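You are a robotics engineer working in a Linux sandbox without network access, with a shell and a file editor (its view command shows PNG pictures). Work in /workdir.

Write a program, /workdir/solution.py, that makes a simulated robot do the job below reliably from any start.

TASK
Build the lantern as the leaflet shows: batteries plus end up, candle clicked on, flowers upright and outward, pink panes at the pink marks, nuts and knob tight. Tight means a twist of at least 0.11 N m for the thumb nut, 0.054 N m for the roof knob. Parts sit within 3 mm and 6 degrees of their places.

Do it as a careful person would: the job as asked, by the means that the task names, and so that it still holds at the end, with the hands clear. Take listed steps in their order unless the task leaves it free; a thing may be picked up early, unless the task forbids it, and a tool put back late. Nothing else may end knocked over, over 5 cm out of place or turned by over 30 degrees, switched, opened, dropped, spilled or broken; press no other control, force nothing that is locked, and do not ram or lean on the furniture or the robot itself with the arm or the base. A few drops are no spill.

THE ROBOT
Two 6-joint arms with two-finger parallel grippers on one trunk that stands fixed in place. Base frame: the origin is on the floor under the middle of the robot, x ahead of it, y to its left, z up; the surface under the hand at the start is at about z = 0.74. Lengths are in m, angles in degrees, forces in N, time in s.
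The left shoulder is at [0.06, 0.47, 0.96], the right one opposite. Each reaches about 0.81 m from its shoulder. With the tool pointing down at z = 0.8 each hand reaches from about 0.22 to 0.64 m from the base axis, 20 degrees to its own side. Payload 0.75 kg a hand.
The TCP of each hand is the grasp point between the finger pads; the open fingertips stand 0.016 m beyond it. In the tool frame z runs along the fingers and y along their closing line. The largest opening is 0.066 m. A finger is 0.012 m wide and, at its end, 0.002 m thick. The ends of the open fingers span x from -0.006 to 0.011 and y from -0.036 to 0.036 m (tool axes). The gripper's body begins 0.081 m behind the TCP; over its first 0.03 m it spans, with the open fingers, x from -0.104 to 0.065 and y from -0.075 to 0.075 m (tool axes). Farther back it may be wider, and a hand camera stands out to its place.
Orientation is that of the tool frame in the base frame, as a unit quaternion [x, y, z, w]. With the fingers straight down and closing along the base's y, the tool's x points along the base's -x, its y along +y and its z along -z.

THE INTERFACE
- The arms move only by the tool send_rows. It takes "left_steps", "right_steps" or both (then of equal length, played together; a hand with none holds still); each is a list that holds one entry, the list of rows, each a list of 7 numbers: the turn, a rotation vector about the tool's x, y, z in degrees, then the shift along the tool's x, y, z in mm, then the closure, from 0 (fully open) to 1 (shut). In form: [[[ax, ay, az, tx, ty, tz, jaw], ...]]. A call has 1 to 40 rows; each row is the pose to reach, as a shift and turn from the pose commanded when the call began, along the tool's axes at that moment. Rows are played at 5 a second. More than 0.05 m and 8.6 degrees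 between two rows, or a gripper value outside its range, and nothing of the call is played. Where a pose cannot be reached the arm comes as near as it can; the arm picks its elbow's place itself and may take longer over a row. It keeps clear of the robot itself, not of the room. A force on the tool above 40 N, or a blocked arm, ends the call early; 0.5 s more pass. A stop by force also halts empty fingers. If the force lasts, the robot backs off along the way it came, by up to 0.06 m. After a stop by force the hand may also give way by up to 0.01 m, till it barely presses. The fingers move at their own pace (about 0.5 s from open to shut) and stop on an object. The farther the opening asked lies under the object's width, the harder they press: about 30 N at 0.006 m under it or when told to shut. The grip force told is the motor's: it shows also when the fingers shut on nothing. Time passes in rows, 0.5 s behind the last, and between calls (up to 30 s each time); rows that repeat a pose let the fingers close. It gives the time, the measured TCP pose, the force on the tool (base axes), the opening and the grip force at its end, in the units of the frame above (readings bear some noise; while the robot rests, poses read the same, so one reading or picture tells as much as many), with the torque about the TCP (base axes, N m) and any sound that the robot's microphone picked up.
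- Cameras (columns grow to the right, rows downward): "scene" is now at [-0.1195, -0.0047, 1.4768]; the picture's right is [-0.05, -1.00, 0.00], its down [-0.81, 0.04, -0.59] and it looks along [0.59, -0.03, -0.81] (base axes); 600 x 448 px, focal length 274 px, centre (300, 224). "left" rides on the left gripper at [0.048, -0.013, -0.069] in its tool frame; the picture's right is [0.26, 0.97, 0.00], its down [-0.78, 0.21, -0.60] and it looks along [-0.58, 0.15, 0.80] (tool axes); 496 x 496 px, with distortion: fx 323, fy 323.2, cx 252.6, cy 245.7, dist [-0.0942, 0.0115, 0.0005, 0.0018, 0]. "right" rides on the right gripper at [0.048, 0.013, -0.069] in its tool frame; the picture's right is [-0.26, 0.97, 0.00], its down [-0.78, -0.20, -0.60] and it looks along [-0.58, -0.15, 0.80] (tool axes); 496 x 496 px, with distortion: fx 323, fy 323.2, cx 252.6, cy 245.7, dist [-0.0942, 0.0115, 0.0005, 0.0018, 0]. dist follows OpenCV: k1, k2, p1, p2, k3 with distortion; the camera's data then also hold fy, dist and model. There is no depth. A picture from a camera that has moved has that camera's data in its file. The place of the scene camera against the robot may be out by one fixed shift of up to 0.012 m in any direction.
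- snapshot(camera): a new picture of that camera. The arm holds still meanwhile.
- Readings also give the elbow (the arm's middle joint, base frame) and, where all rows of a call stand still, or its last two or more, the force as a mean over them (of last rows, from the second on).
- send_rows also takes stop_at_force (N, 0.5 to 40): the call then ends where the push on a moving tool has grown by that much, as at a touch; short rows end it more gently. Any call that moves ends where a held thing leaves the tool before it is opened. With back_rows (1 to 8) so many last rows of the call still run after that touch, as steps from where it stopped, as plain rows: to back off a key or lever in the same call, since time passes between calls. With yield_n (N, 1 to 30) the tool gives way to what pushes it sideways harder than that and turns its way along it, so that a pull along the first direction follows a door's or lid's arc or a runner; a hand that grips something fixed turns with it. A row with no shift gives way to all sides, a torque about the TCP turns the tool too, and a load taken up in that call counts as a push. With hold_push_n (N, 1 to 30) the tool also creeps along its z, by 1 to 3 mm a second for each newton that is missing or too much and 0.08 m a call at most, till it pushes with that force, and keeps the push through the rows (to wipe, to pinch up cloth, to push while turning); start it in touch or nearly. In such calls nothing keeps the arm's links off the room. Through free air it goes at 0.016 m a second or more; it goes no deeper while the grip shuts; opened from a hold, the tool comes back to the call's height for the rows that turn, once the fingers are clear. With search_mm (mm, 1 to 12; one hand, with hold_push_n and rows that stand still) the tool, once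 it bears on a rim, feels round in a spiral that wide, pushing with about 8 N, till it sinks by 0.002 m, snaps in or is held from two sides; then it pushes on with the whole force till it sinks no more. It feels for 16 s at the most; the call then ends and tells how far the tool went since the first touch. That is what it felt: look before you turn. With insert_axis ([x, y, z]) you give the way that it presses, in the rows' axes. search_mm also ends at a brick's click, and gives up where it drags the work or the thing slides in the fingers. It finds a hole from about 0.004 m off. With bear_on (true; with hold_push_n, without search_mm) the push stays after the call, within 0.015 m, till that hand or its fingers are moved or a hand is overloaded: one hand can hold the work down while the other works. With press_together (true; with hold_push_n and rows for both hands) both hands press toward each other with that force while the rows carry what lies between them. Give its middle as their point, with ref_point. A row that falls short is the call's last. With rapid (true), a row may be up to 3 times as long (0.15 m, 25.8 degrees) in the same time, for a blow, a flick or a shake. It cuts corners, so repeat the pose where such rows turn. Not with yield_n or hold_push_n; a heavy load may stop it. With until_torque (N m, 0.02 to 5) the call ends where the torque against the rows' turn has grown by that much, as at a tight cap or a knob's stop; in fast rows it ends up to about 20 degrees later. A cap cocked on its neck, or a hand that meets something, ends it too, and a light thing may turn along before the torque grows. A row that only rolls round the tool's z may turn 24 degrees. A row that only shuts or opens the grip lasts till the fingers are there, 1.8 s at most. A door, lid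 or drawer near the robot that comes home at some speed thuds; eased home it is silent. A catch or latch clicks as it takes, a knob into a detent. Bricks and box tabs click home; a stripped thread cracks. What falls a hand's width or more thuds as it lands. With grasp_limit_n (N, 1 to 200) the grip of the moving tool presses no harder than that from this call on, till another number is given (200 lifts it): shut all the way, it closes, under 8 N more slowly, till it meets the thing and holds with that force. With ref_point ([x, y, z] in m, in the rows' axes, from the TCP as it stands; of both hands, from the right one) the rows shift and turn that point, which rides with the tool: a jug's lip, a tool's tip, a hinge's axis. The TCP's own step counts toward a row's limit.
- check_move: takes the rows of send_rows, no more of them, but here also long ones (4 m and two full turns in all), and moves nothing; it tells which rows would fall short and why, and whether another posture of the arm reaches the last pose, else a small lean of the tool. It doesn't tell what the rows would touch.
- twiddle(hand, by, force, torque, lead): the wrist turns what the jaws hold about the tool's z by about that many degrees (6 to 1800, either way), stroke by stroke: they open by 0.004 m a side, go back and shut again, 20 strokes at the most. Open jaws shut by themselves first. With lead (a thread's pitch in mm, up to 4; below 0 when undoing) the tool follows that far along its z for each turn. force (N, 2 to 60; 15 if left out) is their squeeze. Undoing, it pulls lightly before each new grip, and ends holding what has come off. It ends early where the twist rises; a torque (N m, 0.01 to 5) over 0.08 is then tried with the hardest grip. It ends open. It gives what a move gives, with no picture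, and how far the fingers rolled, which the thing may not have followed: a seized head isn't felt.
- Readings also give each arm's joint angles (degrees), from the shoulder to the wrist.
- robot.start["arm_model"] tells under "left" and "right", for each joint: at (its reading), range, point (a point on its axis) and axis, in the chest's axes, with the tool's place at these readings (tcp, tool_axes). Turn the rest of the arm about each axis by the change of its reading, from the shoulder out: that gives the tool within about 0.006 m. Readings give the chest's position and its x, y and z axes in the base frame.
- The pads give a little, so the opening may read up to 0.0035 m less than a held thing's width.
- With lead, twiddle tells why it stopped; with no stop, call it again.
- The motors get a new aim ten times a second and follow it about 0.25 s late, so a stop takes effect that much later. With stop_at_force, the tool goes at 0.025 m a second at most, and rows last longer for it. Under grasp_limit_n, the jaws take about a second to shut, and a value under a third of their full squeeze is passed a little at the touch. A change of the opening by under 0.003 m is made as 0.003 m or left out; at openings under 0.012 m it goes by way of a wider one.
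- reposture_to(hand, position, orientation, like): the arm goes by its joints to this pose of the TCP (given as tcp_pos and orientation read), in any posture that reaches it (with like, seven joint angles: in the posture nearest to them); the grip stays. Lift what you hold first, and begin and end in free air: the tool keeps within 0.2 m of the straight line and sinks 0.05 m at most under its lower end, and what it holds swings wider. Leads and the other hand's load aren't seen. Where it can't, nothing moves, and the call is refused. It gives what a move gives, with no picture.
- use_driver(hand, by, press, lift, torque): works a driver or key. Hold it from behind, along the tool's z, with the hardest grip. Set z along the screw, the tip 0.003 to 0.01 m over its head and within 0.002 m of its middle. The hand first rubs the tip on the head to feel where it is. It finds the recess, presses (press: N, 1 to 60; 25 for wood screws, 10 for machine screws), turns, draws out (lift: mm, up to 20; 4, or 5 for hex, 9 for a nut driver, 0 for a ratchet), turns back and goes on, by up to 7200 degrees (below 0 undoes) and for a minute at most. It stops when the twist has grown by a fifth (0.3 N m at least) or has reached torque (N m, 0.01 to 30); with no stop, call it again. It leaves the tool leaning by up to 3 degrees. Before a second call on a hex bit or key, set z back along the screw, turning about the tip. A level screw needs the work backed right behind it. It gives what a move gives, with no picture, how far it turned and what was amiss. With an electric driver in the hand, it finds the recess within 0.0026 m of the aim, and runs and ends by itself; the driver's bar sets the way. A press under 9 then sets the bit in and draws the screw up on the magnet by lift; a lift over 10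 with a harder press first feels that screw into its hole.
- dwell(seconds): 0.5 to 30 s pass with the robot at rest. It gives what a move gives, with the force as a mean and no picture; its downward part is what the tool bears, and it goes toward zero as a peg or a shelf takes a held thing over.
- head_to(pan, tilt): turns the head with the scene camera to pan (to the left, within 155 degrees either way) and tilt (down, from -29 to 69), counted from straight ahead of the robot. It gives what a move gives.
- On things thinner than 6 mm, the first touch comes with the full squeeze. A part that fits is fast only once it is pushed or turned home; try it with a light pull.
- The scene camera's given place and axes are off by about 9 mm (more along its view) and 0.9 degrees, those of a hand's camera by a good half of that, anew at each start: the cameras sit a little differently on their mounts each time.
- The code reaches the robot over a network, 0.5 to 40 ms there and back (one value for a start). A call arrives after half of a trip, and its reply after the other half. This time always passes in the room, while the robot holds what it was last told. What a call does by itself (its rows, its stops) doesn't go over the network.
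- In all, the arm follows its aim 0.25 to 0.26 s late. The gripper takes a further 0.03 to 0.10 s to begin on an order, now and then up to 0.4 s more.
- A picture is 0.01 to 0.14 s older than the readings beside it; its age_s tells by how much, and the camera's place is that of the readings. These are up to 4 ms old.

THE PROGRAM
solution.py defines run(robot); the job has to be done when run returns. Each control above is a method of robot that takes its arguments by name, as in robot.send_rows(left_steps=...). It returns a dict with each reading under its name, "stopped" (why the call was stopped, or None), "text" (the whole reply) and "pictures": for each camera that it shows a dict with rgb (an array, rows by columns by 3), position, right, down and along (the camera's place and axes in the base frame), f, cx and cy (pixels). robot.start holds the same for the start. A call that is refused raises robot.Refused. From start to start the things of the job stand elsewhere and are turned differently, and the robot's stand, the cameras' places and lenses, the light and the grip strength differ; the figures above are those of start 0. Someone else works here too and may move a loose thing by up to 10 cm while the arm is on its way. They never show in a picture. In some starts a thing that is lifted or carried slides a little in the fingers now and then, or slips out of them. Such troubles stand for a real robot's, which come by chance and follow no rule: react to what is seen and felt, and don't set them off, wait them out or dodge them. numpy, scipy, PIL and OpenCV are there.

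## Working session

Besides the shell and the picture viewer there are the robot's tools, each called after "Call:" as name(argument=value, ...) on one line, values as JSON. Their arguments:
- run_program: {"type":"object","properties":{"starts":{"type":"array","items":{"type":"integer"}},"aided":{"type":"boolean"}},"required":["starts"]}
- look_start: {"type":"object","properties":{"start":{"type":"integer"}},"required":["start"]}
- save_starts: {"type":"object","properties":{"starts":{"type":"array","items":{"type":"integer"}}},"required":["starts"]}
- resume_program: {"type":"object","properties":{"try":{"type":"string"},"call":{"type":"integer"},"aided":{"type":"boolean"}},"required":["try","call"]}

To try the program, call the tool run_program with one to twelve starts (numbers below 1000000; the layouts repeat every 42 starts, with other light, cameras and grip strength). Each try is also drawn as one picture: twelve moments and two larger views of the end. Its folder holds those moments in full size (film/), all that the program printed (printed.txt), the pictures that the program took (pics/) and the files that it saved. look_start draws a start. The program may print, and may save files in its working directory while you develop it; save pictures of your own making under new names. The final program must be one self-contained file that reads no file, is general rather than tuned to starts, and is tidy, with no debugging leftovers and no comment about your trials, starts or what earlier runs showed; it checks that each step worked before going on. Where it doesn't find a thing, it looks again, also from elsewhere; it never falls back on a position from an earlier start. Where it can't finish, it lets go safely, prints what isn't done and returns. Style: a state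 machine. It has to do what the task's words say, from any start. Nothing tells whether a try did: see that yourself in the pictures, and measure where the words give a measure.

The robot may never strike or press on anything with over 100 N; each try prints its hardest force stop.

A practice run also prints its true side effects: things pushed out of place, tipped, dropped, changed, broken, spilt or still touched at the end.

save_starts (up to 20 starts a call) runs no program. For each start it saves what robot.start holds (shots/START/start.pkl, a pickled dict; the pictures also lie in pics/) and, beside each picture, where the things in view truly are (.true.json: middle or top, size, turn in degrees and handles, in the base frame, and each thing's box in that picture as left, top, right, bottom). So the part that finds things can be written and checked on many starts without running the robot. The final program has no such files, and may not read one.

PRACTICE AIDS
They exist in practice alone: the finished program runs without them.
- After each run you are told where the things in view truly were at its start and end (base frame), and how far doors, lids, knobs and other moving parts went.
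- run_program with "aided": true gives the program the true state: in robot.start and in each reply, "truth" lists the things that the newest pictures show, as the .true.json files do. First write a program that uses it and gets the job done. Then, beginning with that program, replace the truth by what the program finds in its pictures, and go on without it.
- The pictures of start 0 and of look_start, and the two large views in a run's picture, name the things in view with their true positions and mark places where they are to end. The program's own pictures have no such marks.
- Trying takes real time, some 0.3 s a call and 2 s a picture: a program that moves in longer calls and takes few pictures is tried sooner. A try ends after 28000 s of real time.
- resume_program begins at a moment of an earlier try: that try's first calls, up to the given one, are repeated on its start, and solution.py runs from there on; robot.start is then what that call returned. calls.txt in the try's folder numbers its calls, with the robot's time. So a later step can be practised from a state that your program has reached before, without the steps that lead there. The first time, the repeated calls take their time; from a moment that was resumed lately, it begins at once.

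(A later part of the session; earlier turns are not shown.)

Call:
run_program(starts=[54,82,83,51,45,47,73,75])

```text
start 54: the program ran to its end; ended at 1400 s after 663 calls; force stops 0; side effects: none; picture: runs/043_start54/film.png
truly, at the start (base frame, m): battery holder middle [0.358, -0.405, 0.77], turned -122.0 degrees; battery middle [0.578, 0.144, 0.776], turned 82.0 degrees; battery middle [0.624, -0.111, 0.747], turned -90.0 degrees; corner post middle [0.545, 0.15, 0.811], turned -90.0 degrees; corner post middle [0.545, 0.21, 0.811], turned -90.0 degrees; corner post middle [0.545, 0.27, 0.811], turned -90.0 degrees; corner post middle [0.545, 0.33, 0.811], turned -90.0 degrees; pink flower pane middle [0.553, -0.18, 0.807], turned -90.0 degrees; blue flower pane middle [0.553, -0.31, 0.807], turned -90.0 degrees; pink flower pane middle [0.483, -0.18, 0.807], turned -90.0 degrees; blue flower pane middle [0.483, -0.31, 0.807], turned -90.0 degrees; top frame middle [0.39, 0.3, 0.768], turned -90.0 degrees; lantern roof middle [0.308, 0.114, 0.778], turned -145.0 degrees; candle middle [0.405, -0.245, 0.793], turned 90.0 degrees; thumb nut middle [0.324, -0.118, 0.757], turned 153.0 degrees; thumb nut middle [0.328, -0.201, 0.757], turned -169.0 degrees
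truly, at the end (base frame, m): battery holder middle [0.541, -0.064, 0.798], turned 120.0 degrees; battery middle [0.48, -0.007, 0.776], turned 22.0 degrees; corner post middle [0.368, 0.197, 0.811], turned 1.0 degrees; corner post middle [0.545, 0.21, 0.811], turned -90.0 degrees; corner post middle [0.545, 0.27, 0.811], turned -90.0 degrees; corner post middle [0.545, 0.33, 0.811], turned -90.0 degrees; pink flower pane middle [0.558, -0.192, 0.807], turned -90.0 degrees; blue flower pane middle [0.553, -0.31, 0.807], turned -90.0 degrees; pink flower pane middle [0.482, -0.204, 0.807], turned -90.0 degrees; blue flower pane middle [0.483, -0.31, 0.807], turned -90.0 degrees; top frame middle [0.39, 0.3, 0.768], turned -90.0 degrees; lantern roof middle [0.308, 0.114, 0.778], turned -145.0 degrees; candle middle [0.405, -0.245, 0.793], turned 90.0 degrees; thumb nut middle [0.324, -0.118, 0.757], turned 153.0 degrees; thumb nut middle [0.328, -0.201, 0.757], turned -169.0 degrees; thumb nut middle [0.289, -0.255, 0.757], turned 168.0 degrees
', 24, 76, 0, 90), ('tery', 31, 36, 1, 90), ('tery', 35, 17, 1, 0)]
  seen [200.  20.  -4.] [('tery', 30, 48, 1, 90), ('tery', 36, 4, 1, 0), ('tery', 23, 36, 0, 179), ('tery', 31, 0, 1, 90)]
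  seen [200.  48.  -4.] [('tery', 26, 50, 0, 90), ('tery', 22, 47, 0, 0), ('tery', 23, 41, 0, 179), ('tery', 18, 0, 0, 90)]
  seen [ -8. 236.   7.] [('tery', 38, 38, 2, 90), ('tery', 40, 23, 2, 90), ('tery', 31, 43, 0, 89), ('tery', 32, 24, 0, 90)]
  seen [-104.  480.   -4.] [('tery', 45, 85, 2, 89), ('tery', 74, 0, 2, 89), ('tery', 22, 82, 0, 89), ('tery', 33, 36, 0, 0)]
  seen [-20. 268.   7.] [('tery', 83, 0, 2, 89), ('tery', 82, 0, 2, 90), ('tery', 37, 99, 2, 89), ('tery', 71, 0, 2, 90)]
  seen [  4. 204.   7.] [('tery', 32, 45, 0, 89), ('tery', 34, 41, 1, 89), ('tery', 32, 32, 0, 89), ('tery', 31, 37, 0, 90)]
  seen [ -4. 368.   7.] [('tery', 64, 36, 2, 90), ('tery', 63, 35, 2, 89), ('tery', 54, 39, 2, 0), ('tery', 54, 40, 2, 179)]
  seen [ 144. -112.   -4.] [('tery', 42, 80, 2, 90), ('tery', 42, 80, 2, 89), ('tery', 34, 34, 2, 89), ('tery', 30, 16, 2, 89)]
  searched 4 6 []
[627] choose battery
  time 1289 cpu 299
[627] inspect battery
  seen [-104.  485.   -4.] [('tery', 6, 0, 0, 0), ('tery', 5, 0, 0, 179), ('tery', 3, 0, 0, 89), ('tery', 3, 0, 0, 90)]
Trouble: the battery is not where it was
[633] recover battery
[633] verify battery
  seat (array([], dtype=float64), array([0., 0., 0., 0., 0., 0.]))
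  seat (array([0.3 , 0.07]), array([ 0.32, -0.27, 20.6 , -2.26, -4.47, -0.  ]))
Trouble: the battery is not in its place
[643] recover battery
[643] search battery
  seen [208. 112.  -4.] [('tery', 47, 0, 1, 0), ('tery', 26, 55, 1, 89), ('tery', 22, 39, 0, 90), ('tery', 29, 17, 0, 89)]
  seen [ 196. -140.   -4.] [('tery', 40, 92, 2, 90), ('tery', 30, 47, 1, 1), ('tery', 30, 0, 0, 179), ('tery', 27, 1, 1, 89)]
  seen [204. 140.  -4.] [('tery', 53, 44, 2, 89), ('tery', 54, 4, 2, 90), ('tery', 21, 42, 0, 89), ('tery', 24, 23, 0, 90)]
  searched 2 4 []
[653] choose battery
  time 1329 cpu 308
[653] inspect battery
  seen [ 145. -111.   -4.] [('tery', 34, 64, 1, 91), ('tery', 32, 67, 1, 90), ('tery', 30, 64, 0, 90), ('tery', 24, 26, 0, 89)]
Trouble: the battery is not where it was
[661] give_up battery
[661] finish battery
Not done: battery, battery, candle, corner post, corner post, corner post, corner post, pink pane, blue pane, blue pane, pink pane, top frame, thumb nut, thumb nut, thumb nut, thumb nut, roof, roof knob
calls 663 time 1346 cpu 311 MB 232 goals left 18

start 82: the program ran to its end; ended at 1219 s after 787 calls; force stops 0; side effects: none; picture: runs/043_start82/film.png
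truly, at the start (base frame, m): battery holder middle [0.682, -0.317, 0.763], turned 130.0 degrees; battery middle [0.541, 0.205, 0.776], turned 101.0 degrees; battery middle [0.408, -0.306, 0.776], turned -85.0 degrees; corner post middle [0.595, 0.15, 0.811], turned -90.0 degrees; corner post middle [0.595, 0.21, 0.811], turned -90.0 degrees; corner post middle [0.595, 0.27, 0.811], turned -90.0 degrees; corner post middle [0.595, 0.33, 0.811], turned -90.0 degrees; pink flower pane middle [0.603, -0.18, 0.807], turned -90.0 degrees; blue flower pane middle [0.603, -0.31, 0.807], turned -90.0 degrees; pink flower pane middle [0.533, -0.18, 0.807], turned -90.0 degrees; blue flower pane middle [0.533, -0.31, 0.807], turned -90.0 degrees; top frame middle [0.44, 0.3, 0.768], turned -90.0 degrees; lantern roof middle [0.34, 0.138, 0.778], turned 176.0 degrees; candle middle [0.455, -0.245, 0.793], turned 90.0 degrees; thumb nut middle [0.331, -0.145, 0.757], turned -49.0 degrees; thumb nut middle [0.375, -0.19, 0.757], turned 90.0 degrees
truly, at the end (base frame, m): battery holder middle [0.53, 0.006, 0.79], turned 94.0 degrees; corner post middle [0.595, 0.15, 0.811], turned -90.0 degrees; corner post middle [0.576, 0.059, 0.947], turned 33.0 degrees; corner post middle [0.595, 0.27, 0.811], turned -90.0 degrees; corner post middle [0.576, 0.059, 0.827], turned -86.0 degrees; pink flower pane middle [0.602, -0.18, 0.807], turned -90.0 degrees; blue flower pane middle [0.605, -0.31, 0.807], turned -90.0 degrees; pink flower pane middle [0.532, -0.18, 0.807], turned -90.0 degrees; blue flower pane middle [0.532, -0.31, 0.807], turned -90.0 degrees; top frame middle [0.44, 0.3, 0.768], turned -90.0 degrees; lantern roof middle [0.34, 0.138, 0.778], turned 176.0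 degrees; candle middle [0.53, 0.006, 0.819], turned 144.0 degrees; thumb nut middle [0.331, -0.145, 0.757], turned -49.0 degrees; thumb nut middle [0.375, -0.19, 0.757], turned 90.0 degrees; thumb nut middle [0.329, -0.243, 0.757], turned -170.0 degrees; thumb nut middle [0.375, -0.31, 0.757], turned 90.0 degrees
 not go in
[712] recover corner post
  in hand [0.7] [-1.07  0.53  1.97 -1.63 -0.16 -1.79] wide [{'r': None, 'b': None}] [-0.22  5.73  4.15]
[713] plan corner post
  chain 20.0 place left 0.0
[713] place corner post
  in hand [0.27 0.68] [ 0.62  0.03 -1.76 -0.07 -0.02 -0.65] wide [{'r': None, 'b': None}, {'r': 66, 'b': 70}] [-0.28  5.79  4.19]
  hover miss [ 0.55 -0.24 -0.5 ] [ 0.  0. -0.]
  entered [ 0.38 -0.96 -4.28]
  down 114.3 [ 3.76 -3.5   7.27]
  in hand [0.23 0.66] [-0.08  0.08 -0.42 -0.52 -0.1  -0.93]  [{'r': None, 'b': None}, {'r': 67, 'b': 72}] [-0.4   5.84  4.24]
  hover miss [0.75 0.85 1.04] [-0.26  0.96  0.  ]
  entered [ 0.13  0.33 -3.64]
  down 114.3 [ 2.81 -2.92  7.56]
  in hand [0.57 0.75] [ 0.84 -0.09  1.2  -2.    0.35 -1.48] wide [{'r': None, 'b': None}, {'r': 66, 'b': 71}] [-0.33  5.91  4.17]
  hover miss [ 0.25 -0.02 -0.23] [0. 0. 0.]
  entered [ 0.87 -0.03 -3.26]
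  down 114.3 [ 3.48 -2.24  6.09]
  in hand [0.56 0.7 ] [ 0.04 -0.04 -0.23 -1.   -0.17 -1.08] wide [{'r': None, 'b': None}, {'r': 67, 'b': 71}] [-0.32  5.9   4.23]
  hover miss [-0.27  2.04  1.52] [-1.82  0.2   0.  ]
  entered [-0.27  0.34 -9.46]
  down 114.3 [ 4.06 -3.13  6.11]
Trouble: the corner post does not go in
[752] recover corner post
  in hand [0.71] [-1.71  0.06  1.14 -0.28 -0.09 -0.24] wide [{'r': None, 'b': None}] [-0.22  5.77  4.16]
[753] plan corner post
  chain 18.29 place left 0.0
[753] place corner post
  in hand [0.4  0.64] [-0.11 -0.31 -1.67  0.21  0.07  0.19]  [{'r': None, 'b': None}, {'r': 65, 'b': 71}] [-0.22  5.8   4.16]
  hover miss [ 0.06 -0.09  0.23] [-0.85  0.37  0.  ]
  entered [-0.6  -0.05 -6.25]
  down 114.3 [ 3.84 -3.16  7.74]
  in hand [0.35 0.64] [-0.19 -0.08  0.04 -1.64 -0.2  -2.11]  [{'r': None, 'b': None}, {'r': 65, 'b': 71}] [-0.2   5.86  4.1 ]
  hover miss [-0.24 -0.3  -0.98] [-1.17  0.9  -0.  ]
  entered [-0.93  0.4  -2.97]
  entered [ 0.05 -0.49 -3.66]
  down 114.3 [ 2.46 -1.75  7.87]
  in hand [0.34 0.71] [ 0.26 -0.01 -0.11 -1.14  0.14 -1.85]  [{'r': None, 'b': None}, {'r': 65, 'b': 70}] [-0.3   5.72  4.13]
  hover miss [ 0.06 -0.2   0.53] [0. 0. 0.]
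  entered [ 1.24  0.01 -4.8 ]
  down 114.3 [ 4.39 -3.33  7.87]
Trouble: the corner post slipped out of the fingers
[781] give_up corner post
[783] finish corner post
Not done: corner post, corner post, corner post, corner post, pink pane, blue pane, blue pane, pink pane, top frame, thumb nut, thumb nut, thumb nut, thumb nut, roof, roof knob
calls 787 time 1751 cpu 86 MB 211 goals left 15

start 83: the program ran to its end; ended at 3567 s after 2132 calls; force stops 0; side effects: none; picture: runs/043_start83/film.png
truly, at the start (base frame, m): battery holder middle [0.527, -0.465, 0.768], turned -83.0 degrees; battery middle [0.55, 0.25, 0.776], turned -138.0 degrees; battery middle [0.658, 0.088, 0.765], turned 91.0 degrees; corner post middle [0.595, 0.1, 0.811], turned -90.0 degrees; corner post middle [0.595, 0.16, 0.811], turned -90.0 degrees; corner post middle [0.595, 0.22, 0.811], turned -90.0 degrees; corner post middle [0.595, 0.28, 0.811], turned -90.0 degrees; pink flower pane middle [0.603, -0.23, 0.807], turned -90.0 degrees; blue flower pane middle [0.603, -0.36, 0.807], turned -90.0 degrees; pink flower pane middle [0.533, -0.23, 0.807], turned -90.0 degrees; blue flower pane middle [0.533, -0.36, 0.807], turned -90.0 degrees; top frame middle [0.44, 0.25, 0.768], turned -90.0 degrees; lantern roof middle [0.472, 0.101, 0.778], turned 105.0 degrees; candle middle [0.413, -0.295, 0.778], turned -167.0 degrees; thumb nut middle [0.411, -0.131, 0.757], turned -5.0 degrees; thumb nut middle [0.317, -0.258, 0.751], turned 67.0 degrees
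truly, at the end (base frame, m): corner post middle [0.516, -0.117, 0.827], turned 160.0 degrees; corner post middle [0.549, -0.023, 0.827], turned -19.0 degrees; corner post middle [0.454, 0.01, 0.827], turned -109.0 degrees; corner post middle [0.421, -0.084, 0.827], turned 161.0 degrees; pink flower pane middle [0.437, -0.037, 0.829], turned -109.0 degrees; blue flower pane middle [0.501, -0.007, 0.829], turned 161.0 degrees; blue flower pane middle [0.469, -0.1, 0.829], turned -19.0 degrees; top frame middle [0.486, -0.054, 0.89], turned -109.0 degrees; lantern roof middle [0.485, -0.054, 0.914], turned -134.0 degrees; thumb nut middle [0.516, -0.117, 0.899], turned -102.0 degrees; thumb nut middle [0.422, -0.085, 0.899], turned -161.0 degrees; thumb nut middle [0.454, 0.01, 0.899], turned 83.0 degrees; thumb nut middle [0.549, -0.022, 0.899], turned 1.0 degrees; roof knob middle [0.485, -0.054, 0.942], turned -172.0 degrees
]
[1888] plan roof
  chain 0.35 place left 0.0
[1888] place roof
  in hand [0.52 0.6 ] [-0.12 -0.28 -0.32 -0.2   0.23 -0.23] wide [{'r': 83, 'b': 86}, {'r': 85, 'b': 61}] [-42.35  -2.28 -18.52]
  hover miss [-0.77  0.08 -0.28] [ 0.53 -1.29  0.  ]
  entered [ 0.84 -0.02 -5.14]
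  down -4.0 [ 1.41 -0.56  0.12]
[1904] verify roof
  seat (array([0.72, 0.72]), array([ 0.66, -0.3 , -0.  , -0.22,  0.2 , -0.  ]))
  seated [ 0.66 -0.3  -0.   -0.22  0.2  -0.  ] base [-42.49  -2.6  -18.39]
[1906] advance roof
[1906] choose 
  time 6966 cpu 139
[1906] inspect roof knob
  seen [ -80. -335.    9.] [('knob', 64, 95, 2, 0), ('knob', 64, 94, 2, 2), ('knob', 32, 91, 1, 179), (' nut', 24, 100, 0, 0)]
[1914] plan roof knob
  chain 1.74 place right 6.4
[1914] pick roof knob
  before grasp 0.62 121 [ 0.15  0.19 -0.01  0.17  0.38  0.01]
  approach miss [ 1.03 -1.84 -0.53]
  gap 24.8 of 25.4
  in hand [0.76] [1.53 0.09 1.7  0.31 1.2  0.4 ] wide [{'r': None, 'b': None}] [-42.71  -2.55 -18.41]
[1928] plan roof knob
  chain 0.6 place right 6.4
[1928] place roof knob
  in hand [0.75 0.54] [ 0.5  -0.26 -0.03  0.02  0.01 -0.14] wide [{'r': 80, 'b': 76}, {'r': 75, 'b': 59}] [-42.83  -2.85 -18.42]
  hover miss [-1.97  1.72  2.3 ] [-0.58  2.59  0.  ]
  entered [-2.19  4.49  2.08]
  entered [ 1.29 -0.61 -1.01]
  entered [-1.05 -0.44 -0.83]
  entered [-0.78 -0.56 -0.97]
  lift test 3.51 3.47
[1958] verify roof knob
  seat (array([0.63, 0.69]), array([-1.42, -0.07,  6.8 , -0.24, -0.98,  0.  ]))
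  seated [-1.42 -0.07  6.8  -0.24 -0.98  0.  ] base [-42.53  -3.08 -18.43]
[1960] screw roof knob
  stroke right 465.0 127.5 30.0
  height 5.84 [-0.8 -0.1] [-42.91  -3.35 -18.52]
  height 5.16 [-0.64  0.03] [-42.83  -3.26 -18.43]
  height 4.57 [-0.59  0.18] [-42.87  -3.19 -18.5 ]
  height 3.95 [-0.81 -0.21] [-43.02  -3.41 -18.47]
  height 2.98 [-1.15 -0.36] [-42.93  -3.41 -18.53]
  height 2.31 [-1.18 -0.11] [-42.85  -3.4  -18.52]
  height 1.63 [-1.48 -0.26] [-42.83  -3.21 -18.54]
  height 0.7 [-1.31 -0.09] [-43.01  -3.5  -18.54]
  height 0.55 [-0.55 -0.17] [-42.91  -3.38 -18.47]
  twist [0.   0.06 0.06 0.07 0.12 0.16 0.22 0.25 0.27 0.21 0.28] idle [-0.03 -0.05 -0.01  0.01  0.  ] height 0.68 [-42.79  -3.45 -18.43]
  twist [ 0.   -0.01  0.17  0.18  0.14  0.19  0.22  0.26  0.27  0.2   0.25] idle [-0.03 -0.05 -0.01  0.01  0.  ] height 0.63 [-42.9   -3.5  -18.45]
[2128] advance roof knob
[2128] choose 
  time 7888 cpu 152
[2128] finish 
The lantern is built.
calls 2132 time 7895 cpu 152 MB 202 goals left 0

start 51: the program ran to its end; ended at 3654 s after 2088 calls; force stops 0; side effects: none; picture: runs/043_start51/film.png
truly, at the start (base frame, m): battery holder middle [0.455, -0.15, 0.774], turned -90.0 degrees; battery middle [0.334, -0.129, 0.776], turned 54.0 degrees; battery middle [0.673, -0.133, 0.747], turned 90.0 degrees; corner post middle [0.595, 0.15, 0.811], turned -90.0 degrees; corner post middle [0.595, 0.21, 0.811], turned -90.0 degrees; corner post middle [0.595, 0.27, 0.811], turned -90.0 degrees; corner post middle [0.595, 0.33, 0.811], turned -90.0 degrees; pink flower pane middle [0.603, -0.18, 0.807], turned -90.0 degrees; blue flower pane middle [0.603, -0.31, 0.807], turned -90.0 degrees; pink flower pane middle [0.533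, -0.18, 0.807], turned -90.0 degrees; blue flower pane middle [0.533, -0.31, 0.807], turned -90.0 degrees; top frame middle [0.44, 0.3, 0.768], turned -90.0 degrees; lantern roof middle [0.387, 0.155, 0.778], turned 18.0 degrees; candle middle [0.455, -0.245, 0.793], turned 90.0 degrees; thumb nut middle [0.392, -0.067, 0.757], turned 26.0 degrees; thumb nut middle [0.313, -0.218, 0.751], turned -94.0 degrees
truly, at the end (base frame, m): corner post middle [0.497, 0.049, 0.827], turned -104.0 degrees; corner post middle [0.57, -0.071, 0.827], turned 167.0 degrees; corner post middle [0.473, -0.048, 0.827], turned -103.0 degrees; corner post middle [0.594, 0.026, 0.827], turned -103.0 degrees; pink flower pane middle [0.484, 0.0, 0.83], turned -104.0 degrees; blue flower pane middle [0.546, 0.038, 0.829], turned 167.0 degrees; blue flower pane middle [0.522, -0.059, 0.829], turned -14.0 degrees; top frame middle [0.534, -0.011, 0.89], turned -13.0 degrees; lantern roof middle [0.533, -0.011, 0.914], turned 98.0 degrees; thumb nut middle [0.497, 0.049, 0.899], turned -58.0 degrees; thumb nut middle [0.474, -0.048, 0.899], turned 109.0 degrees; thumb nut middle [0.594, 0.026, 0.899], turned 124.0 degrees; thumb nut middle [0.571, -0.071, 0.899], turned -179.0 degrees; roof knob middle [0.533, -0.011, 0.942], turned 96.0 degrees
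ce roof
  in hand [0.49 0.57] [ 0.07 -0.22 -0.05 -0.31 -0.54  0.35] wide [{'r': None, 'b': None}, {'r': 63, 'b': 72}] [  1.73  -8.15 -11.26]
  hover miss [-0.09 -0.2   0.12] [1.98 0.18 0.  ]
  entered [ 2.5  -0.24 -0.96]
  entered [-0.51  0.7  -4.29]
  down -4.0 [ 0.53 -0.23 -0.46]
[1808] verify roof
  seat (array([0.62, 0.76]), array([ 0.09, -0.2 , -0.07,  0.17,  0.1 ,  0.01]))
  seated [ 0.09 -0.2  -0.07  0.17  0.1   0.01] base [  1.87  -7.63 -11.47]
[1810] advance roof
[1810] choose 
  time 5971 cpu 149
[1810] inspect roof knob
  seen [ -51. -308.    9.] [('knob', 64, 89, 2, 0), ('knob', 65, 92, 2, 2), (' nut', 29, 99, 1, 0), ('knob', 32, 89, 1, 179)]
[1818] plan roof knob
  chain 1.82 place right 6.4
[1818] pick roof knob
  before grasp 0.59 124 [-0.37  0.34  0.18  0.24  0.39  0.01]
  approach miss [-0.08  0.56 -1.45]
  gap 24.9 of 25.4
  in hand [0.45] [-0.58  0.28 -0.43  0.23 -0.46 -0.33]  [{'r': 55, 'b': 71}] [  1.96  -7.44 -11.45]
[1832] plan roof knob
  chain 0.92 place right 6.4
[1832] place roof knob
  in hand [0.55 0.62] [-0.35 -0.11  0.17 -0.15  0.03  0.23] wide [{'r': None, 'b': None}, {'r': 88, 'b': 64}] [  1.89  -7.58 -11.44]
  hover miss [-0.43  0.25 -2.6 ] [1.9  1.39 0.  ]
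  entered [ 0.99  1.44 -0.79]
  entered [ 0.35  0.45 -1.07]
  entered [-0.99 -0.62 -1.03]
  entered [ 0.52  0.45 -1.31]
  lift test 3.41 2.75
[1866] verify roof knob
  seat (array([0.58, 0.59]), array([0.32, 0.7 , 6.5 , 0.74, 0.02, 0.  ]))
  seated [0.32 0.7  6.5  0.74 0.02 0.  ] base [  2.04  -8.38 -11.41]
[1868] screw roof knob
  stroke right 82.5 82.5 40.0
  height 6.18 [-0.25  0.14] [  1.86  -8.09 -11.28]
  height 5.4 [-0.77  0.18] [  1.59  -7.94 -11.33]
  height 4.54 [-0.54  0.04] [  1.71  -7.97 -11.25]
  height 3.86 [-0.36  0.26] [  1.93  -7.88 -11.32]
  height 2.93 [-0.35  0.28] [  1.91  -7.9  -11.34]
  height 2.1 [-0.81  0.2 ] [  1.8   -7.98 -11.35]
  height 1.33 [-0.93 -0.47] [  1.87  -7.93 -11.29]
  height 0.69 [-0.7   0.38] [  1.85  -7.94 -11.32]
  height 0.71 [-0.78  0.79] [  1.86  -7.87 -11.3 ]
  height 0.69 [-1.06  0.6 ] [  1.87  -7.96 -11.31]
  twist [0.   0.06 0.13 0.16 0.19 0.14 0.18 0.22 0.19 0.25 0.22] idle [-0.01 -0.02 -0.    0.   -0.01] height 0.75 [  1.84  -8.03 -11.33]
  twist [0.   0.17 0.21 0.22 0.19 0.17 0.21 0.21 0.24 0.25 0.27] idle [-0.01 -0.02 -0.    0.   -0.01] height 0.79 [  3.28 -10.9  -13.53]
[2084] advance roof knob
[2084] choose 
  time 7152 cpu 162
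[2084] finish 
The lantern is built.
calls 2088 time 7157 cpu 162 MB 205 goals left 0

start 45: the program ran to its end; ended at 1718 s after 1039 calls; force stops 0; side effects: none; picture: runs/043_start45/film.png
truly, at the start (base frame, m): battery holder middle [0.441, -0.179, 0.774], turned 87.0 degrees; battery middle [0.409, -0.347, 0.776], turned 77.0 degrees; battery middle [0.377, -0.21, 0.776], turned 122.0 degrees; corner post middle [0.595, 0.1, 0.811], turned -90.0 degrees; corner post middle [0.595, 0.16, 0.811], turned -90.0 degrees; corner post middle [0.595, 0.22, 0.811], turned -90.0 degrees; corner post middle [0.595, 0.28, 0.811], turned -90.0 degrees; pink flower pane middle [0.603, -0.23, 0.807], turned -90.0 degrees; blue flower pane middle [0.603, -0.36, 0.807], turned -90.0 degrees; pink flower pane middle [0.533, -0.23, 0.807], turned -90.0 degrees; blue flower pane middle [0.533, -0.36, 0.807], turned -90.0 degrees; top frame middle [0.44, 0.25, 0.768], turned -90.0 degrees; lantern roof middle [0.369, 0.05, 0.778], turned 96.0 degrees; candle middle [0.455, -0.295, 0.793], turned 90.0 degrees; thumb nut middle [0.315, -0.178, 0.752], turned 92.0 degrees; thumb nut middle [0.301, -0.272, 0.746], turned -128.0 degrees
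truly, at the end (base frame, m): corner post middle [0.508, 0.027, 0.827], turned 177.0 degrees; corner post middle [0.503, -0.074, 0.827], turned 178.0 degrees; corner post middle [0.608, 0.021, 0.827], turned 176.0 degrees; corner post middle [0.603, -0.08, 0.827], turned -93.0 degrees; pink flower pane middle [0.505, -0.025, 0.829], turned -93.0 degrees; blue flower pane middle [0.559, 0.024, 0.829], turned 177.0 degrees; pink flower pane middle [0.605, -0.029, 0.829], turned 87.0 degrees; blue flower pane middle [0.553, -0.077, 0.829], turned -4.0 degrees; top frame middle [0.556, -0.026, 0.89], turned -93.0 degrees; lantern roof middle [0.369, 0.05, 0.778], turned 96.0 degrees; thumb nut middle [0.315, -0.178, 0.752], turned 92.0 degrees; thumb nut middle [0.301, -0.272, 0.746], turned -128.0 degrees; thumb nut middle [0.297, -0.343, 0.746], turned 104.0 degrees; thumb nut middle [0.608, 0.021, 0.9], turned -67.0 degrees; roof knob middle [0.484, -0.475, 0.749], turned -94.0 degrees
 (array([0.61]), array([-0.23, -0.22,  1.01, -0.2 ,  0.24, -0.  ]))
  seat (array([0.6 , 0.65]), array([-0.48, -0.37,  1.06, -0.28, -0.22,  0.  ]))
  seated [-0.48 -0.37  1.06 -0.28 -0.22  0.  ] base [26.95 24.39 -2.96]
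[989] screw thumb nut
Trouble: found no way to turn the thumb nut
[989] recover thumb nut
[989] verify thumb nut
  seat (array([0.66]), array([-0.52,  0.3 ,  1.49, -0.63,  0.48,  0.  ]))
  seat (array([0.69, 0.62]), array([-0.6 , -0.09,  1.27, -0.63, -0.03,  0.  ]))
  seated [-0.6  -0.09  1.27 -0.63 -0.03  0.  ] base [26.91 24.31 -2.96]
[997] screw thumb nut
Trouble: found no way to turn the thumb nut
[997] recover thumb nut
[997] verify thumb nut
  seat (array([0.61]), array([-0.22, -0.18,  1.12, -0.14,  0.18, -0.  ]))
  seat (array([0.61, 0.65]), array([-0.62, -0.28,  1.15, -0.38, -0.3 , -0.  ]))
  seated [-0.62 -0.28  1.15 -0.38 -0.3  -0.  ] base [26.89 24.32 -2.97]
[1005] screw thumb nut
Trouble: found no way to turn the thumb nut
[1005] recover thumb nut
[1005] verify thumb nut
  seat (array([0.67]), array([-0.81,  0.39,  1.4 , -0.74,  0.45, -0.  ]))
  seat (array([0.69, 0.61]), array([-0.66, -0.13,  1.21, -0.5 ,  0.11, -0.  ]))
  seated [-0.66 -0.13  1.21 -0.5   0.11 -0.  ] base [26.87 24.3  -2.97]
[1013] screw thumb nut
Trouble: found no way to turn the thumb nut
[1013] recover thumb nut
[1013] verify thumb nut
  seat (array([0.58]), array([-0.21, -0.13,  1.18, -0.38,  0.37, -0.  ]))
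  seat (array([0.63, 0.65]), array([-0.41, -0.28,  1.21, -0.45, -0.75,  0.  ]))
  seated [-0.41 -0.28  1.21 -0.45 -0.75  0.  ] base [26.84 24.33 -2.97]
[1021] screw thumb nut
Trouble: found no way to turn the thumb nut
[1021] recover thumb nut
[1021] verify thumb nut
  seat (array([0.67]), array([-0.69,  0.33,  1.5 , -0.5 ,  0.41, -0.  ]))
  seat (array([0.68, 0.63]), array([-0.58, -0.13,  1.29, -0.37, -0.32, -0.  ]))
  seated [-0.58 -0.13  1.29 -0.37 -0.32 -0.  ] base [26.82 24.31 -2.97]
[1029] screw thumb nut
Trouble: found no way to turn the thumb nut
[1029] recover thumb nut
[1029] verify thumb nut
  seat (array([0.6]), array([-0.25, -0.27,  1.16, -0.02,  0.13, -0.  ]))
  seat (array([0.62, 0.66]), array([-0.55, -0.35,  1.14, -0.29, -0.57,  0.  ]))
  seated [-0.55 -0.35  1.14 -0.29 -0.57  0.  ] base [26.8  24.3  -2.97]
[1037] screw thumb nut
Trouble: found no way to turn the thumb nut
[1037] give_up thumb nut
[1037] finish thumb nut
Not done: thumb nut, thumb nut, thumb nut, thumb nut, roof, roof knob
calls 1039 time 3076 cpu 106 MB 202 goals left 6

start 47: the program ran to its end; ended at 1268 s after 686 calls; force stops 0; side effects: lan roof on the floor; picture: runs/043_start47/film.png
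truly, at the start (base frame, m): battery holder middle [0.398, -0.41, 0.769], turned 126.0 degrees; battery middle [0.425, 0.183, 0.776], turned 151.0 degrees; battery middle [0.287, -0.031, 0.776], turned 122.0 degrees; corner post middle [0.545, 0.15, 0.811], turned -90.0 degrees; corner post middle [0.545, 0.21, 0.811], turned -90.0 degrees; corner post middle [0.545, 0.27, 0.811], turned -90.0 degrees; corner post middle [0.545, 0.33, 0.811], turned -90.0 degrees; pink flower pane middle [0.553, -0.18, 0.807], turned -90.0 degrees; blue flower pane middle [0.553, -0.31, 0.807], turned -90.0 degrees; pink flower pane middle [0.483, -0.18, 0.807], turned -90.0 degrees; blue flower pane middle [0.483, -0.31, 0.807], turned -90.0 degrees; top frame middle [0.39, 0.3, 0.768], turned -90.0 degrees; lantern roof middle [0.335, 0.13, 0.778], turned -5.0 degrees; candle middle [0.419, -0.24, 0.778], turned 58.0 degrees; thumb nut middle [0.36, -0.091, 0.757], turned -57.0 degrees; thumb nut middle [0.247, -0.104, 0.746], turned -89.0 degrees
truly, at the end (base frame, m): battery holder middle [0.336, 0.129, 0.79], turned -112.0 degrees; battery middle [0.518, -0.012, 0.758], turned 88.0 degrees; battery middle [0.477, -0.01, 0.776], turned -148.0 degrees; corner post middle [0.544, 0.15, 0.811], turned -165.0 degrees; corner post middle [0.544, 0.21, 0.811], turned -90.0 degrees; corner post middle [0.544, 0.27, 0.811], turned -90.0 degrees; corner post middle [0.544, 0.33, 0.811], turned -90.0 degrees; pink flower pane middle [0.552, -0.18, 0.807], turned -90.0 degrees; blue flower pane middle [0.552, -0.31, 0.807], turned -90.0 degrees; pink flower pane middle [0.482, -0.18, 0.807], turned -90.0 degrees; blue flower pane middle [0.482, -0.31, 0.807], turned -90.0 degrees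; top frame middle [0.389, 0.3, 0.768], turned -90.0 degrees; candle middle [0.418, -0.241, 0.778], turned 58.0 degrees; thumb nut middle [0.36, -0.091, 0.757], turned -57.0 degrees; thumb nut middle [0.247, -0.104, 0.746], turned -89.0 degrees; thumb nut middle [0.246, -0.239, 0.746], turned -174.0 degrees
ery', 30, 0, 1, 89)]
  seen [ 192. -164.   -4.] [('tery', 37, 61, 2, 90), ('tery', 43, 35, 3, 90), ('tery', 44, 28, 3, 89), ('tery', 38, 36, 2, 90)]
  seen [208. -80.  -4.] [('tery', 28, 98, 0, 90), ('tery', 28, 47, 1, 0), ('tery', 29, 42, 0, 90), ('tery', 46, 0, 2, 89)]
  seen [ 192. -136.   -4.] [('tery', 60, 0, 3, 90), ('tery', 25, 38, 1, 179), ('tery', 21, 23, 0, 89), ('tery', 28, 0, 1, 0)]
  seen [ 204. -112.   -4.] [('tery', 31, 99, 1, 90), ('tery', 52, 0, 3, 90), ('tery', 49, 4, 3, 89), ('tery', 30, 0, 1, 89)]
  seen [ 192. -164.   -4.] [('tery', 37, 61, 2, 90), ('tery', 43, 35, 3, 90), ('tery', 44, 28, 3, 89), ('tery', 38, 36, 2, 90)]
  seen [208. -84.  -4.] [('tery', 29, 99, 0, 90), ('tery', 25, 67, 0, 89), ('tery', 26, 52, 1, 0), ('tery', 48, 0, 2, 90)]
  seen [32.  0. 28.] [('tery', 35, 57, 2, 89), ('tery', 32, 56, 1, 90), ('tery', 18, 41, 0, 89), ('tery', 18, 30, 0, 89)]
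  seen [ 20. -24.  28.] [('tery', 27, 38, 0, 90), ('tery', 28, 27, 0, 89), ('tery', 21, 33, 0, 0), ('tery', 22, 12, 0, 179)]
  seen [ 204. -112.   -4.] [('tery', 31, 99, 1, 90), ('tery', 52, 0, 3, 90), ('tery', 49, 4, 3, 89), ('tery', 30, 0, 1, 89)]
  seen [208. -84.  -4.] [('tery', 29, 99, 0, 90), ('tery', 25, 67, 0, 89), ('tery', 26, 52, 1, 0), ('tery', 48, 0, 2, 90)]
  seen [32. -4. 28.] [('tery', 44, 74, 2, 89), ('tery', 31, 74, 1, 90), ('tery', 18, 71, 0, 89), ('tery', 21, 51, 0, 89)]
  searched 26 42 []
[664] choose battery
  time 1561 cpu 274
[664] inspect battery
  seen [24. -6. 28.] [('tery', 45, 71, 2, 89), ('tery', 43, 34, 2, 89), ('tery', 38, 16, 2, 91), ('tery', 24, 39, 0, 90)]
[672] plan battery
Trouble: found no way to bring the battery to its place
[672] recover battery
[672] choose battery
  time 1575 cpu 278
[672] inspect battery
  seen [ 216. -103.   -4.] [('tery', 46, 76, 1, 89), ('tery', 49, 40, 2, 88), ('tery', 43, 32, 2, 90), ('tery', 0, 0, 0, 90)]
[678] plan battery
Trouble: found no way to bring the battery to its place
[678] recover battery
[678] choose battery
  time 1584 cpu 280
[678] inspect battery
  seen [ 35. -28.  29.] [('tery', 22, 54, 1, 91), ('tery', 36, 0, 1, 89), ('tery', 28, 0, 0, 90), ('tery', 13, 0, 0, 90)]
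Trouble: the battery is not where it was
[684] give_up battery
[684] finish battery
Not done: battery, battery, candle, corner post, corner post, corner post, corner post, pink pane, blue pane, blue pane, pink pane, top frame, thumb nut, thumb nut, thumb nut, thumb nut, roof, roof knob
calls 686 time 1609 cpu 284 MB 227 goals left 18

start 73: the program ran to its end; ended at 2646 s after 1538 calls; force stops 0; side effects: none; picture: runs/043_start73/film.png
truly, at the start (base frame, m): battery holder middle [0.355, -0.2, 0.774], turned -90.0 degrees; battery middle [0.296, -0.125, 0.776], turned 81.0 degrees; battery middle [0.447, 0.113, 0.776], turned -126.0 degrees; corner post middle [0.495, 0.1, 0.811], turned -90.0 degrees; corner post middle [0.495, 0.16, 0.811], turned -90.0 degrees; corner post middle [0.495, 0.22, 0.811], turned -90.0 degrees; corner post middle [0.495, 0.28, 0.811], turned -90.0 degrees; pink flower pane middle [0.503, -0.23, 0.807], turned -90.0 degrees; blue flower pane middle [0.503, -0.36, 0.807], turned -90.0 degrees; pink flower pane middle [0.433, -0.23, 0.807], turned -90.0 degrees; blue flower pane middle [0.433, -0.36, 0.807], turned -90.0 degrees; top frame middle [0.34, 0.25, 0.768], turned -90.0 degrees; lantern roof middle [0.288, 0.101, 0.778], turned -104.0 degrees; candle middle [0.37, -0.269, 0.778], turned 8.0 degrees; thumb nut middle [0.226, -0.129, 0.757], turned -66.0 degrees; thumb nut middle [0.275, -0.24, 0.757], turned 90.0 degrees
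truly, at the end (base frame, m): corner post middle [0.378, -0.088, 0.827], turned 169.0 degrees; corner post middle [0.398, 0.011, 0.827], turned -101.0 degrees; corner post middle [0.476, -0.108, 0.827], turned -10.0 degrees; corner post middle [0.495, -0.009, 0.827], turned -102.0 degrees; pink flower pane middle [0.388, -0.039, 0.829], turned -101.0 degrees; blue flower pane middle [0.446, 0.001, 0.829], turned 168.0 degrees; blue flower pane middle [0.427, -0.098, 0.829], turned -12.0 degrees; top frame middle [0.437, -0.049, 0.89], turned -11.0 degrees; lantern roof middle [0.437, -0.049, 0.914], turned -85.0 degrees; thumb nut middle [0.496, -0.009, 0.899], turned -154.0 degrees; thumb nut middle [0.476, -0.107, 0.899], turned -14.0 degrees; thumb nut middle [0.398, 0.01, 0.899], turned 169.0 degrees; thumb nut middle [0.378, -0.088, 0.899], turned 105.0 degrees
knob', 44, 0, 1, 89)]
  seen [-148.   32.   20.] [('knob', 38, 5, 1, 0), (' nut', 37, 5, 1, 179), ('knob', 36, 5, 1, 90), ('knob', 35, 6, 1, 179)]
  seen [ -16. -280.    6.] [('knob', 45, 92, 2, 89), ('knob', 40, 82, 2, 0), (' nut', 34, 100, 0, 89), ('knob', 30, 97, 0, 90)]
  searched 4 4 []
[1494] choose roof knob
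  time 4798 cpu 142
[1494] inspect roof knob
  seen [ -20. -276.   13.] [('knob', 55, 98, 2, 89), ('knob', 55, 98, 2, 89), ('knob', 55, 98, 2, 89), ('knob', 45, 92, 2, 90)]
[1500] plan roof knob
Trouble: found no way to bring the roof knob to its place
[1500] recover roof knob
[1500] choose roof knob
  time 4806 cpu 143
[1500] inspect roof knob
  seen [ -20. -276.   13.] [('knob', 52, 88, 2, 89), ('knob', 52, 88, 2, 89), ('knob', 52, 88, 2, 89), ('knob', 49, 87, 2, 90)]
[1506] plan roof knob
Trouble: found no way to bring the roof knob to its place
[1506] recover roof knob
[1506] choose roof knob
  time 4814 cpu 145
[1506] inspect roof knob
  seen [ -19. -276.   13.] [('knob', 54, 97, 2, 90), ('knob', 54, 97, 2, 90), ('knob', 53, 98, 2, 90), ('knob', 37, 95, 1, 90)]
[1512] plan roof knob
Trouble: found no way to bring the roof knob to its place
[1512] recover roof knob
[1512] choose roof knob
  time 4824 cpu 147
[1512] inspect roof knob
  seen [ -19. -276.   13.] [('knob', 53, 96, 2, 89), ('knob', 53, 96, 2, 89), ('knob', 53, 92, 2, 89), ('knob', 50, 92, 2, 90)]
[1518] plan roof knob
Trouble: found no way to bring the roof knob to its place
[1518] recover roof knob
[1518] choose roof knob
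  time 4832 cpu 149
[1518] inspect roof knob
  seen [ -19. -276.   13.] [('knob', 55, 97, 2, 90), ('knob', 54, 97, 2, 90), ('knob', 54, 97, 2, 90), ('knob', 40, 95, 1, 90)]
[1524] plan roof knob
Trouble: found no way to bring the roof knob to its place
[1524] recover roof knob
[1524] choose roof knob
  time 4841 cpu 151
[1524] inspect roof knob
  seen [ -20. -276.   13.] [('knob', 50, 89, 2, 89), ('knob', 50, 92, 2, 89), ('knob', 48, 90, 2, 90), ('knob', 48, 90, 2, 90)]
[1530] plan roof knob
Trouble: found no way to bring the roof knob to its place
[1530] recover roof knob
[1530] choose roof knob
  time 4848 cpu 153
[1530] inspect roof knob
  seen [ -20. -276.   13.] [('knob', 53, 97, 2, 90), ('knob', 53, 97, 2, 90), ('knob', 53, 97, 2, 90), ('knob', 39, 95, 1, 90)]
[1536] plan roof knob
Trouble: found no way to bring the roof knob to its place
[1536] give_up roof knob
[1536] finish roof knob
Not done: roof knob
calls 1538 time 4858 cpu 155 MB 206 goals left 1

start 75: the program ran to its end; ended at 3264 s after 1856 calls; force stops 0; side effects: none; picture: runs/043_start75/film.png
truly, at the start (base frame, m): battery holder middle [0.648, -0.383, 0.763], turned -59.0 degrees; battery middle [0.255, 0.074, 0.765], turned -44.0 degrees; battery middle [0.623, -0.13, 0.747], turned 90.0 degrees; corner post middle [0.545, 0.1, 0.811], turned -90.0 degrees; corner post middle [0.545, 0.16, 0.811], turned -90.0 degrees; corner post middle [0.545, 0.22, 0.811], turned -90.0 degrees; corner post middle [0.545, 0.28, 0.811], turned -90.0 degrees; pink flower pane middle [0.553, -0.23, 0.807], turned -90.0 degrees; blue flower pane middle [0.553, -0.36, 0.807], turned -90.0 degrees; pink flower pane middle [0.483, -0.23, 0.807], turned -90.0 degrees; blue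 flower pane middle [0.483, -0.36, 0.807], turned -90.0 degrees; top frame middle [0.39, 0.25, 0.768], turned -90.0 degrees; lantern roof middle [0.454, 0.11, 0.778], turned 177.0 degrees; candle middle [0.426, -0.314, 0.778], turned -75.0 degrees; thumb nut middle [0.332, -0.135, 0.757], turned -66.0 degrees; thumb nut middle [0.266, -0.248, 0.749], turned -81.0 degrees
truly, at the end (base frame, m): corner post middle [0.437, -0.069, 0.827], turned 162.0 degrees; corner post middle [0.467, 0.026, 0.827], turned 162.0 degrees; corner post middle [0.563, -0.005, 0.827], turned 162.0 degrees; corner post middle [0.532, -0.1, 0.827], turned -108.0 degrees; pink flower pane middle [0.452, -0.021, 0.829], turned -107.0 degrees; blue flower pane middle [0.515, 0.01, 0.829], turned 162.0 degrees; blue flower pane middle [0.485, -0.085, 0.829], turned -18.0 degrees; top frame middle [0.5, -0.037, 0.89], turned -108.0 degrees; lantern roof middle [0.5, -0.036, 0.914], turned -44.0 degrees; thumb nut middle [0.563, -0.004, 0.899], turned 151.0 degrees; thumb nut middle [0.533, -0.1, 0.899], turned 147.0 degrees; thumb nut middle [0.468, 0.026, 0.899], turned -30.0 degrees; thumb nut middle [0.437, -0.069, 0.899], turned -86.0 degrees; roof knob middle [0.5, -0.036, 0.942], turned 10.0 degrees
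ntered [-1.01 -1.09 -5.38]
  down -4.0 [-0.55 -1.26 -0.12]
[1611] verify roof
  seat (array([0.56, 0.75]), array([-0.62, -0.69, -0.27, -0.26, -0.02, -0.  ]))
  seated [-0.62 -0.69 -0.27 -0.26 -0.02 -0.  ] base [ 22.52  14.26 -17.51]
[1613] advance roof
[1613] choose 
  time 5371 cpu 142
[1613] inspect roof knob
  seen [-100. -340.    9.] [('knob', 61, 96, 2, 0), ('knob', 62, 96, 2, 2), ('knob', 35, 92, 1, 179), (' nut', 24, 96, 0, 0)]
[1621] plan roof knob
  chain 1.78 place right 6.4
[1621] pick roof knob
  before grasp 0.63 122 [-0.26  0.05 -0.01  0.4   0.3  -0.01]
  approach miss [ 0.4  -0.97  0.16]
  gap 24.6 of 25.4
  in hand [0.73] [-0.19  0.09  0.58  0.04 -2.55  0.06] wide [{'r': None, 'b': None}] [ 22.44  14.26 -17.48]
[1631] plan roof knob
  chain 0.52 place right 6.4
[1631] place roof knob
  in hand [0.74 0.73] [ 0.5   0.36 -0.99  0.13  2.73  0.18] wide [{'r': 90, 'b': 76}, {'r': 77, 'b': 58}] [ 21.82  14.44 -17.48]
  hover miss [ 0.41 -0.57 -0.74] [2.42 0.46 0.  ]
  entered [ 1.14  0.02 -1.03]
  entered [ 0.08  0.   -0.98]
  entered [-0.29 -0.31 -0.95]
  entered [-0.16  0.3  -1.02]
  lift test 2.28 1.81
[1662] verify roof knob
  seat (array([0.57, 0.7 ]), array([-0.06,  0.58,  6.57,  0.49, -0.93,  0.  ]))
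  seated [-0.06  0.58  6.57  0.49 -0.93  0.  ] base [ 21.92  14.64 -17.38]
[1664] screw roof knob
  stroke right 465.0 120.0 40.0
  height 5.82 [-0.28  0.23] [ 22.31  13.97 -17.35]
  height 5.12 [-0.58  0.5 ] [ 22.15  13.92 -17.35]
  height 4.34 [-0.05  0.4 ] [ 22.    13.93 -17.32]
  height 3.42 [-0.11  0.4 ] [ 22.09  13.92 -17.31]
  height 2.28 [-0.08  0.15] [ 22.22  14.   -17.3 ]
  height 1.37 [-0.27  0.47] [ 22.26  14.03 -17.31]
  height 0.68 [-0.21  0.33] [ 22.29  14.06 -17.29]
  height 0.33 [-0.18  0.2 ] [ 22.29  14.1  -17.28]
  twist [ 0.   -0.04  0.   -0.04 -0.03 -0.02 -0.   -0.01  0.01  0.02  0.04] idle [-0.06 -0.04 -0.    0.01  0.03] height 0.74 [ 22.22  14.06 -17.29]
  twist [ 0.   -0.02 -0.01  0.01 -0.04 -0.07  0.01 -0.01  0.03  0.05  0.07] idle [-0.06 -0.04 -0.    0.01  0.03] height 0.61 [ 22.22  13.99 -17.31]
  twist [ 0.   -0.01  0.08  0.03  0.07  0.16  0.18  0.16  0.23  0.22  0.2 ] idle [-0.06 -0.04 -0.    0.01  0.03] height 0.33 [ 22.22  14.   -17.3 ]
  twist [0.   0.01 0.03 0.13 0.16 0.11 0.17 0.21 0.19 0.27 0.22] idle [-0.06 -0.04 -0.    0.01  0.03] height 0.4 [ 22.21  14.04 -17.34]
[1852] advance roof knob
[1852] choose 
  time 6395 cpu 154
[1852] finish 
The lantern is built.
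calls 1856 time 6400 cpu 154 MB 203 goals left 0
```

```bash
cd /workdir/runs; for s in 54 82 47 45 73; do echo "=== $s"; grep -n -E "Trouble|Traceback|Error|errands|!!" 043_start$s/printed.txt | head -24; done; for s in 83 51 75; do echo "=== $s"; grep -n -E "Trouble|Traceback|Error|errands|!! .*stop|thud" 043_start$s/printed.txt | head -24; done
```

```text
=== 54
52:Trouble: the battery is not where it was
62:  errands ['corner post']
106:Trouble: the battery is not in its place
140:Trouble: the battery is not where it was
145:Trouble: the battery is not in its place
254:Trouble: found no way to bring the battery to its place
260:Trouble: the battery is not where it was
265:Trouble: the battery is not in its place
373:Trouble: the battery is not where it was
391:Trouble: the battery is not where it was
396:Trouble: the battery is not in its place
407:Trouble: the battery is not where it was
=== 82
27:  errands ['blue pane', 'battery holder', 'blue pane']
159:Trouble: the candle is not where it was
191:   !! call 334 heard: snap
226:Trouble: the corner post is not seated
275:Trouble: the corner post does not go in
304:Trouble: the corner post does not go in
341:Trouble: the corner post does not go in
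364:Trouble: the corner post does not go in
386:Trouble: the corner post does not go in
390:Trouble: gets no fit grip on the corner post
412:Trouble: the corner post does not go in
434:Trouble: the corner post does not go in
453:Trouble: the corner post slipped out of the fingers
=== 47
65:Trouble: the battery is not where it was
164:Trouble: the battery is not in its place
169:Trouble: the battery is not in its place
206:Trouble: the left hand is held back by something
236:Trouble: the battery does not go in
266:Trouble: the battery does not go in
272:   !! call 445 heard: thud, thud
291:   !! call 493 heard: thud
295:Trouble: the battery is not in its place
395:Trouble: found no way to bring the battery to its place
402:Trouble: found no way to bring the battery to its place
408:Trouble: the battery is not where it was
=== 45
98:Trouble: the candle is not where it was
123:   !! call 212 heard: snap
208:   !! call 341 stopped: stopped in row 4 (left hand): the held thing left the tool; the commanded pose is now the measured one
209:Trouble: the corner post slipped out of the fingers
455:Trouble: the turning hand missed its grip
462:Trouble: found no way to turn the thumb nut
469:Trouble: found no way to turn the thumb nut
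476:Trouble: found no way to turn the thumb nut
483:Trouble: found no way to turn the thumb nut
490:Trouble: found no way to turn the thumb nut
497:Trouble: found no way to turn the thumb nut
504:Trouble: found no way to turn the thumb nut
511:Trouble: found no way to turn the thumb nut
518:Trouble: found no way to turn the thumb nut
=== 73
116:   !! call 201 heard: snap
552:Trouble: the roof knob is not where it was
571:   !! call 1466 stopped: stopped in row 23 (right hand): the held thing left the tool; the commanded pose is now the measured one
572:Trouble: the roof knob slipped out of the fingers
577:Trouble: the roof knob is not in its place
590:Trouble: found no way to bring the roof knob to its place
597:Trouble: found no way to bring the roof knob to its place
604:Trouble: found no way to bring the roof knob to its place
611:Trouble: found no way to bring the roof knob to its place
618:Trouble: found no way to bring the roof knob to its place
625:Trouble: found no way to bring the roof knob to its place
632:Trouble: found no way to bring the roof knob to its place
=== 83
78:  errands ['corner post', 'corner post']
=== 51
87:  errands ['pink pane', 'battery', 'pink pane']
112:Trouble: no free way for the right arm
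120:Trouble: no free way for the right arm
296:   !! call 505 stopped: stopped in row 9 (left hand): the held thing left the tool; the commanded pose is now the measured one
297:Trouble: the corner post slipped out of the fingers
510:Trouble: the thumb nut is not where it was
=== 75
406:Trouble: the top frame is not seated
```

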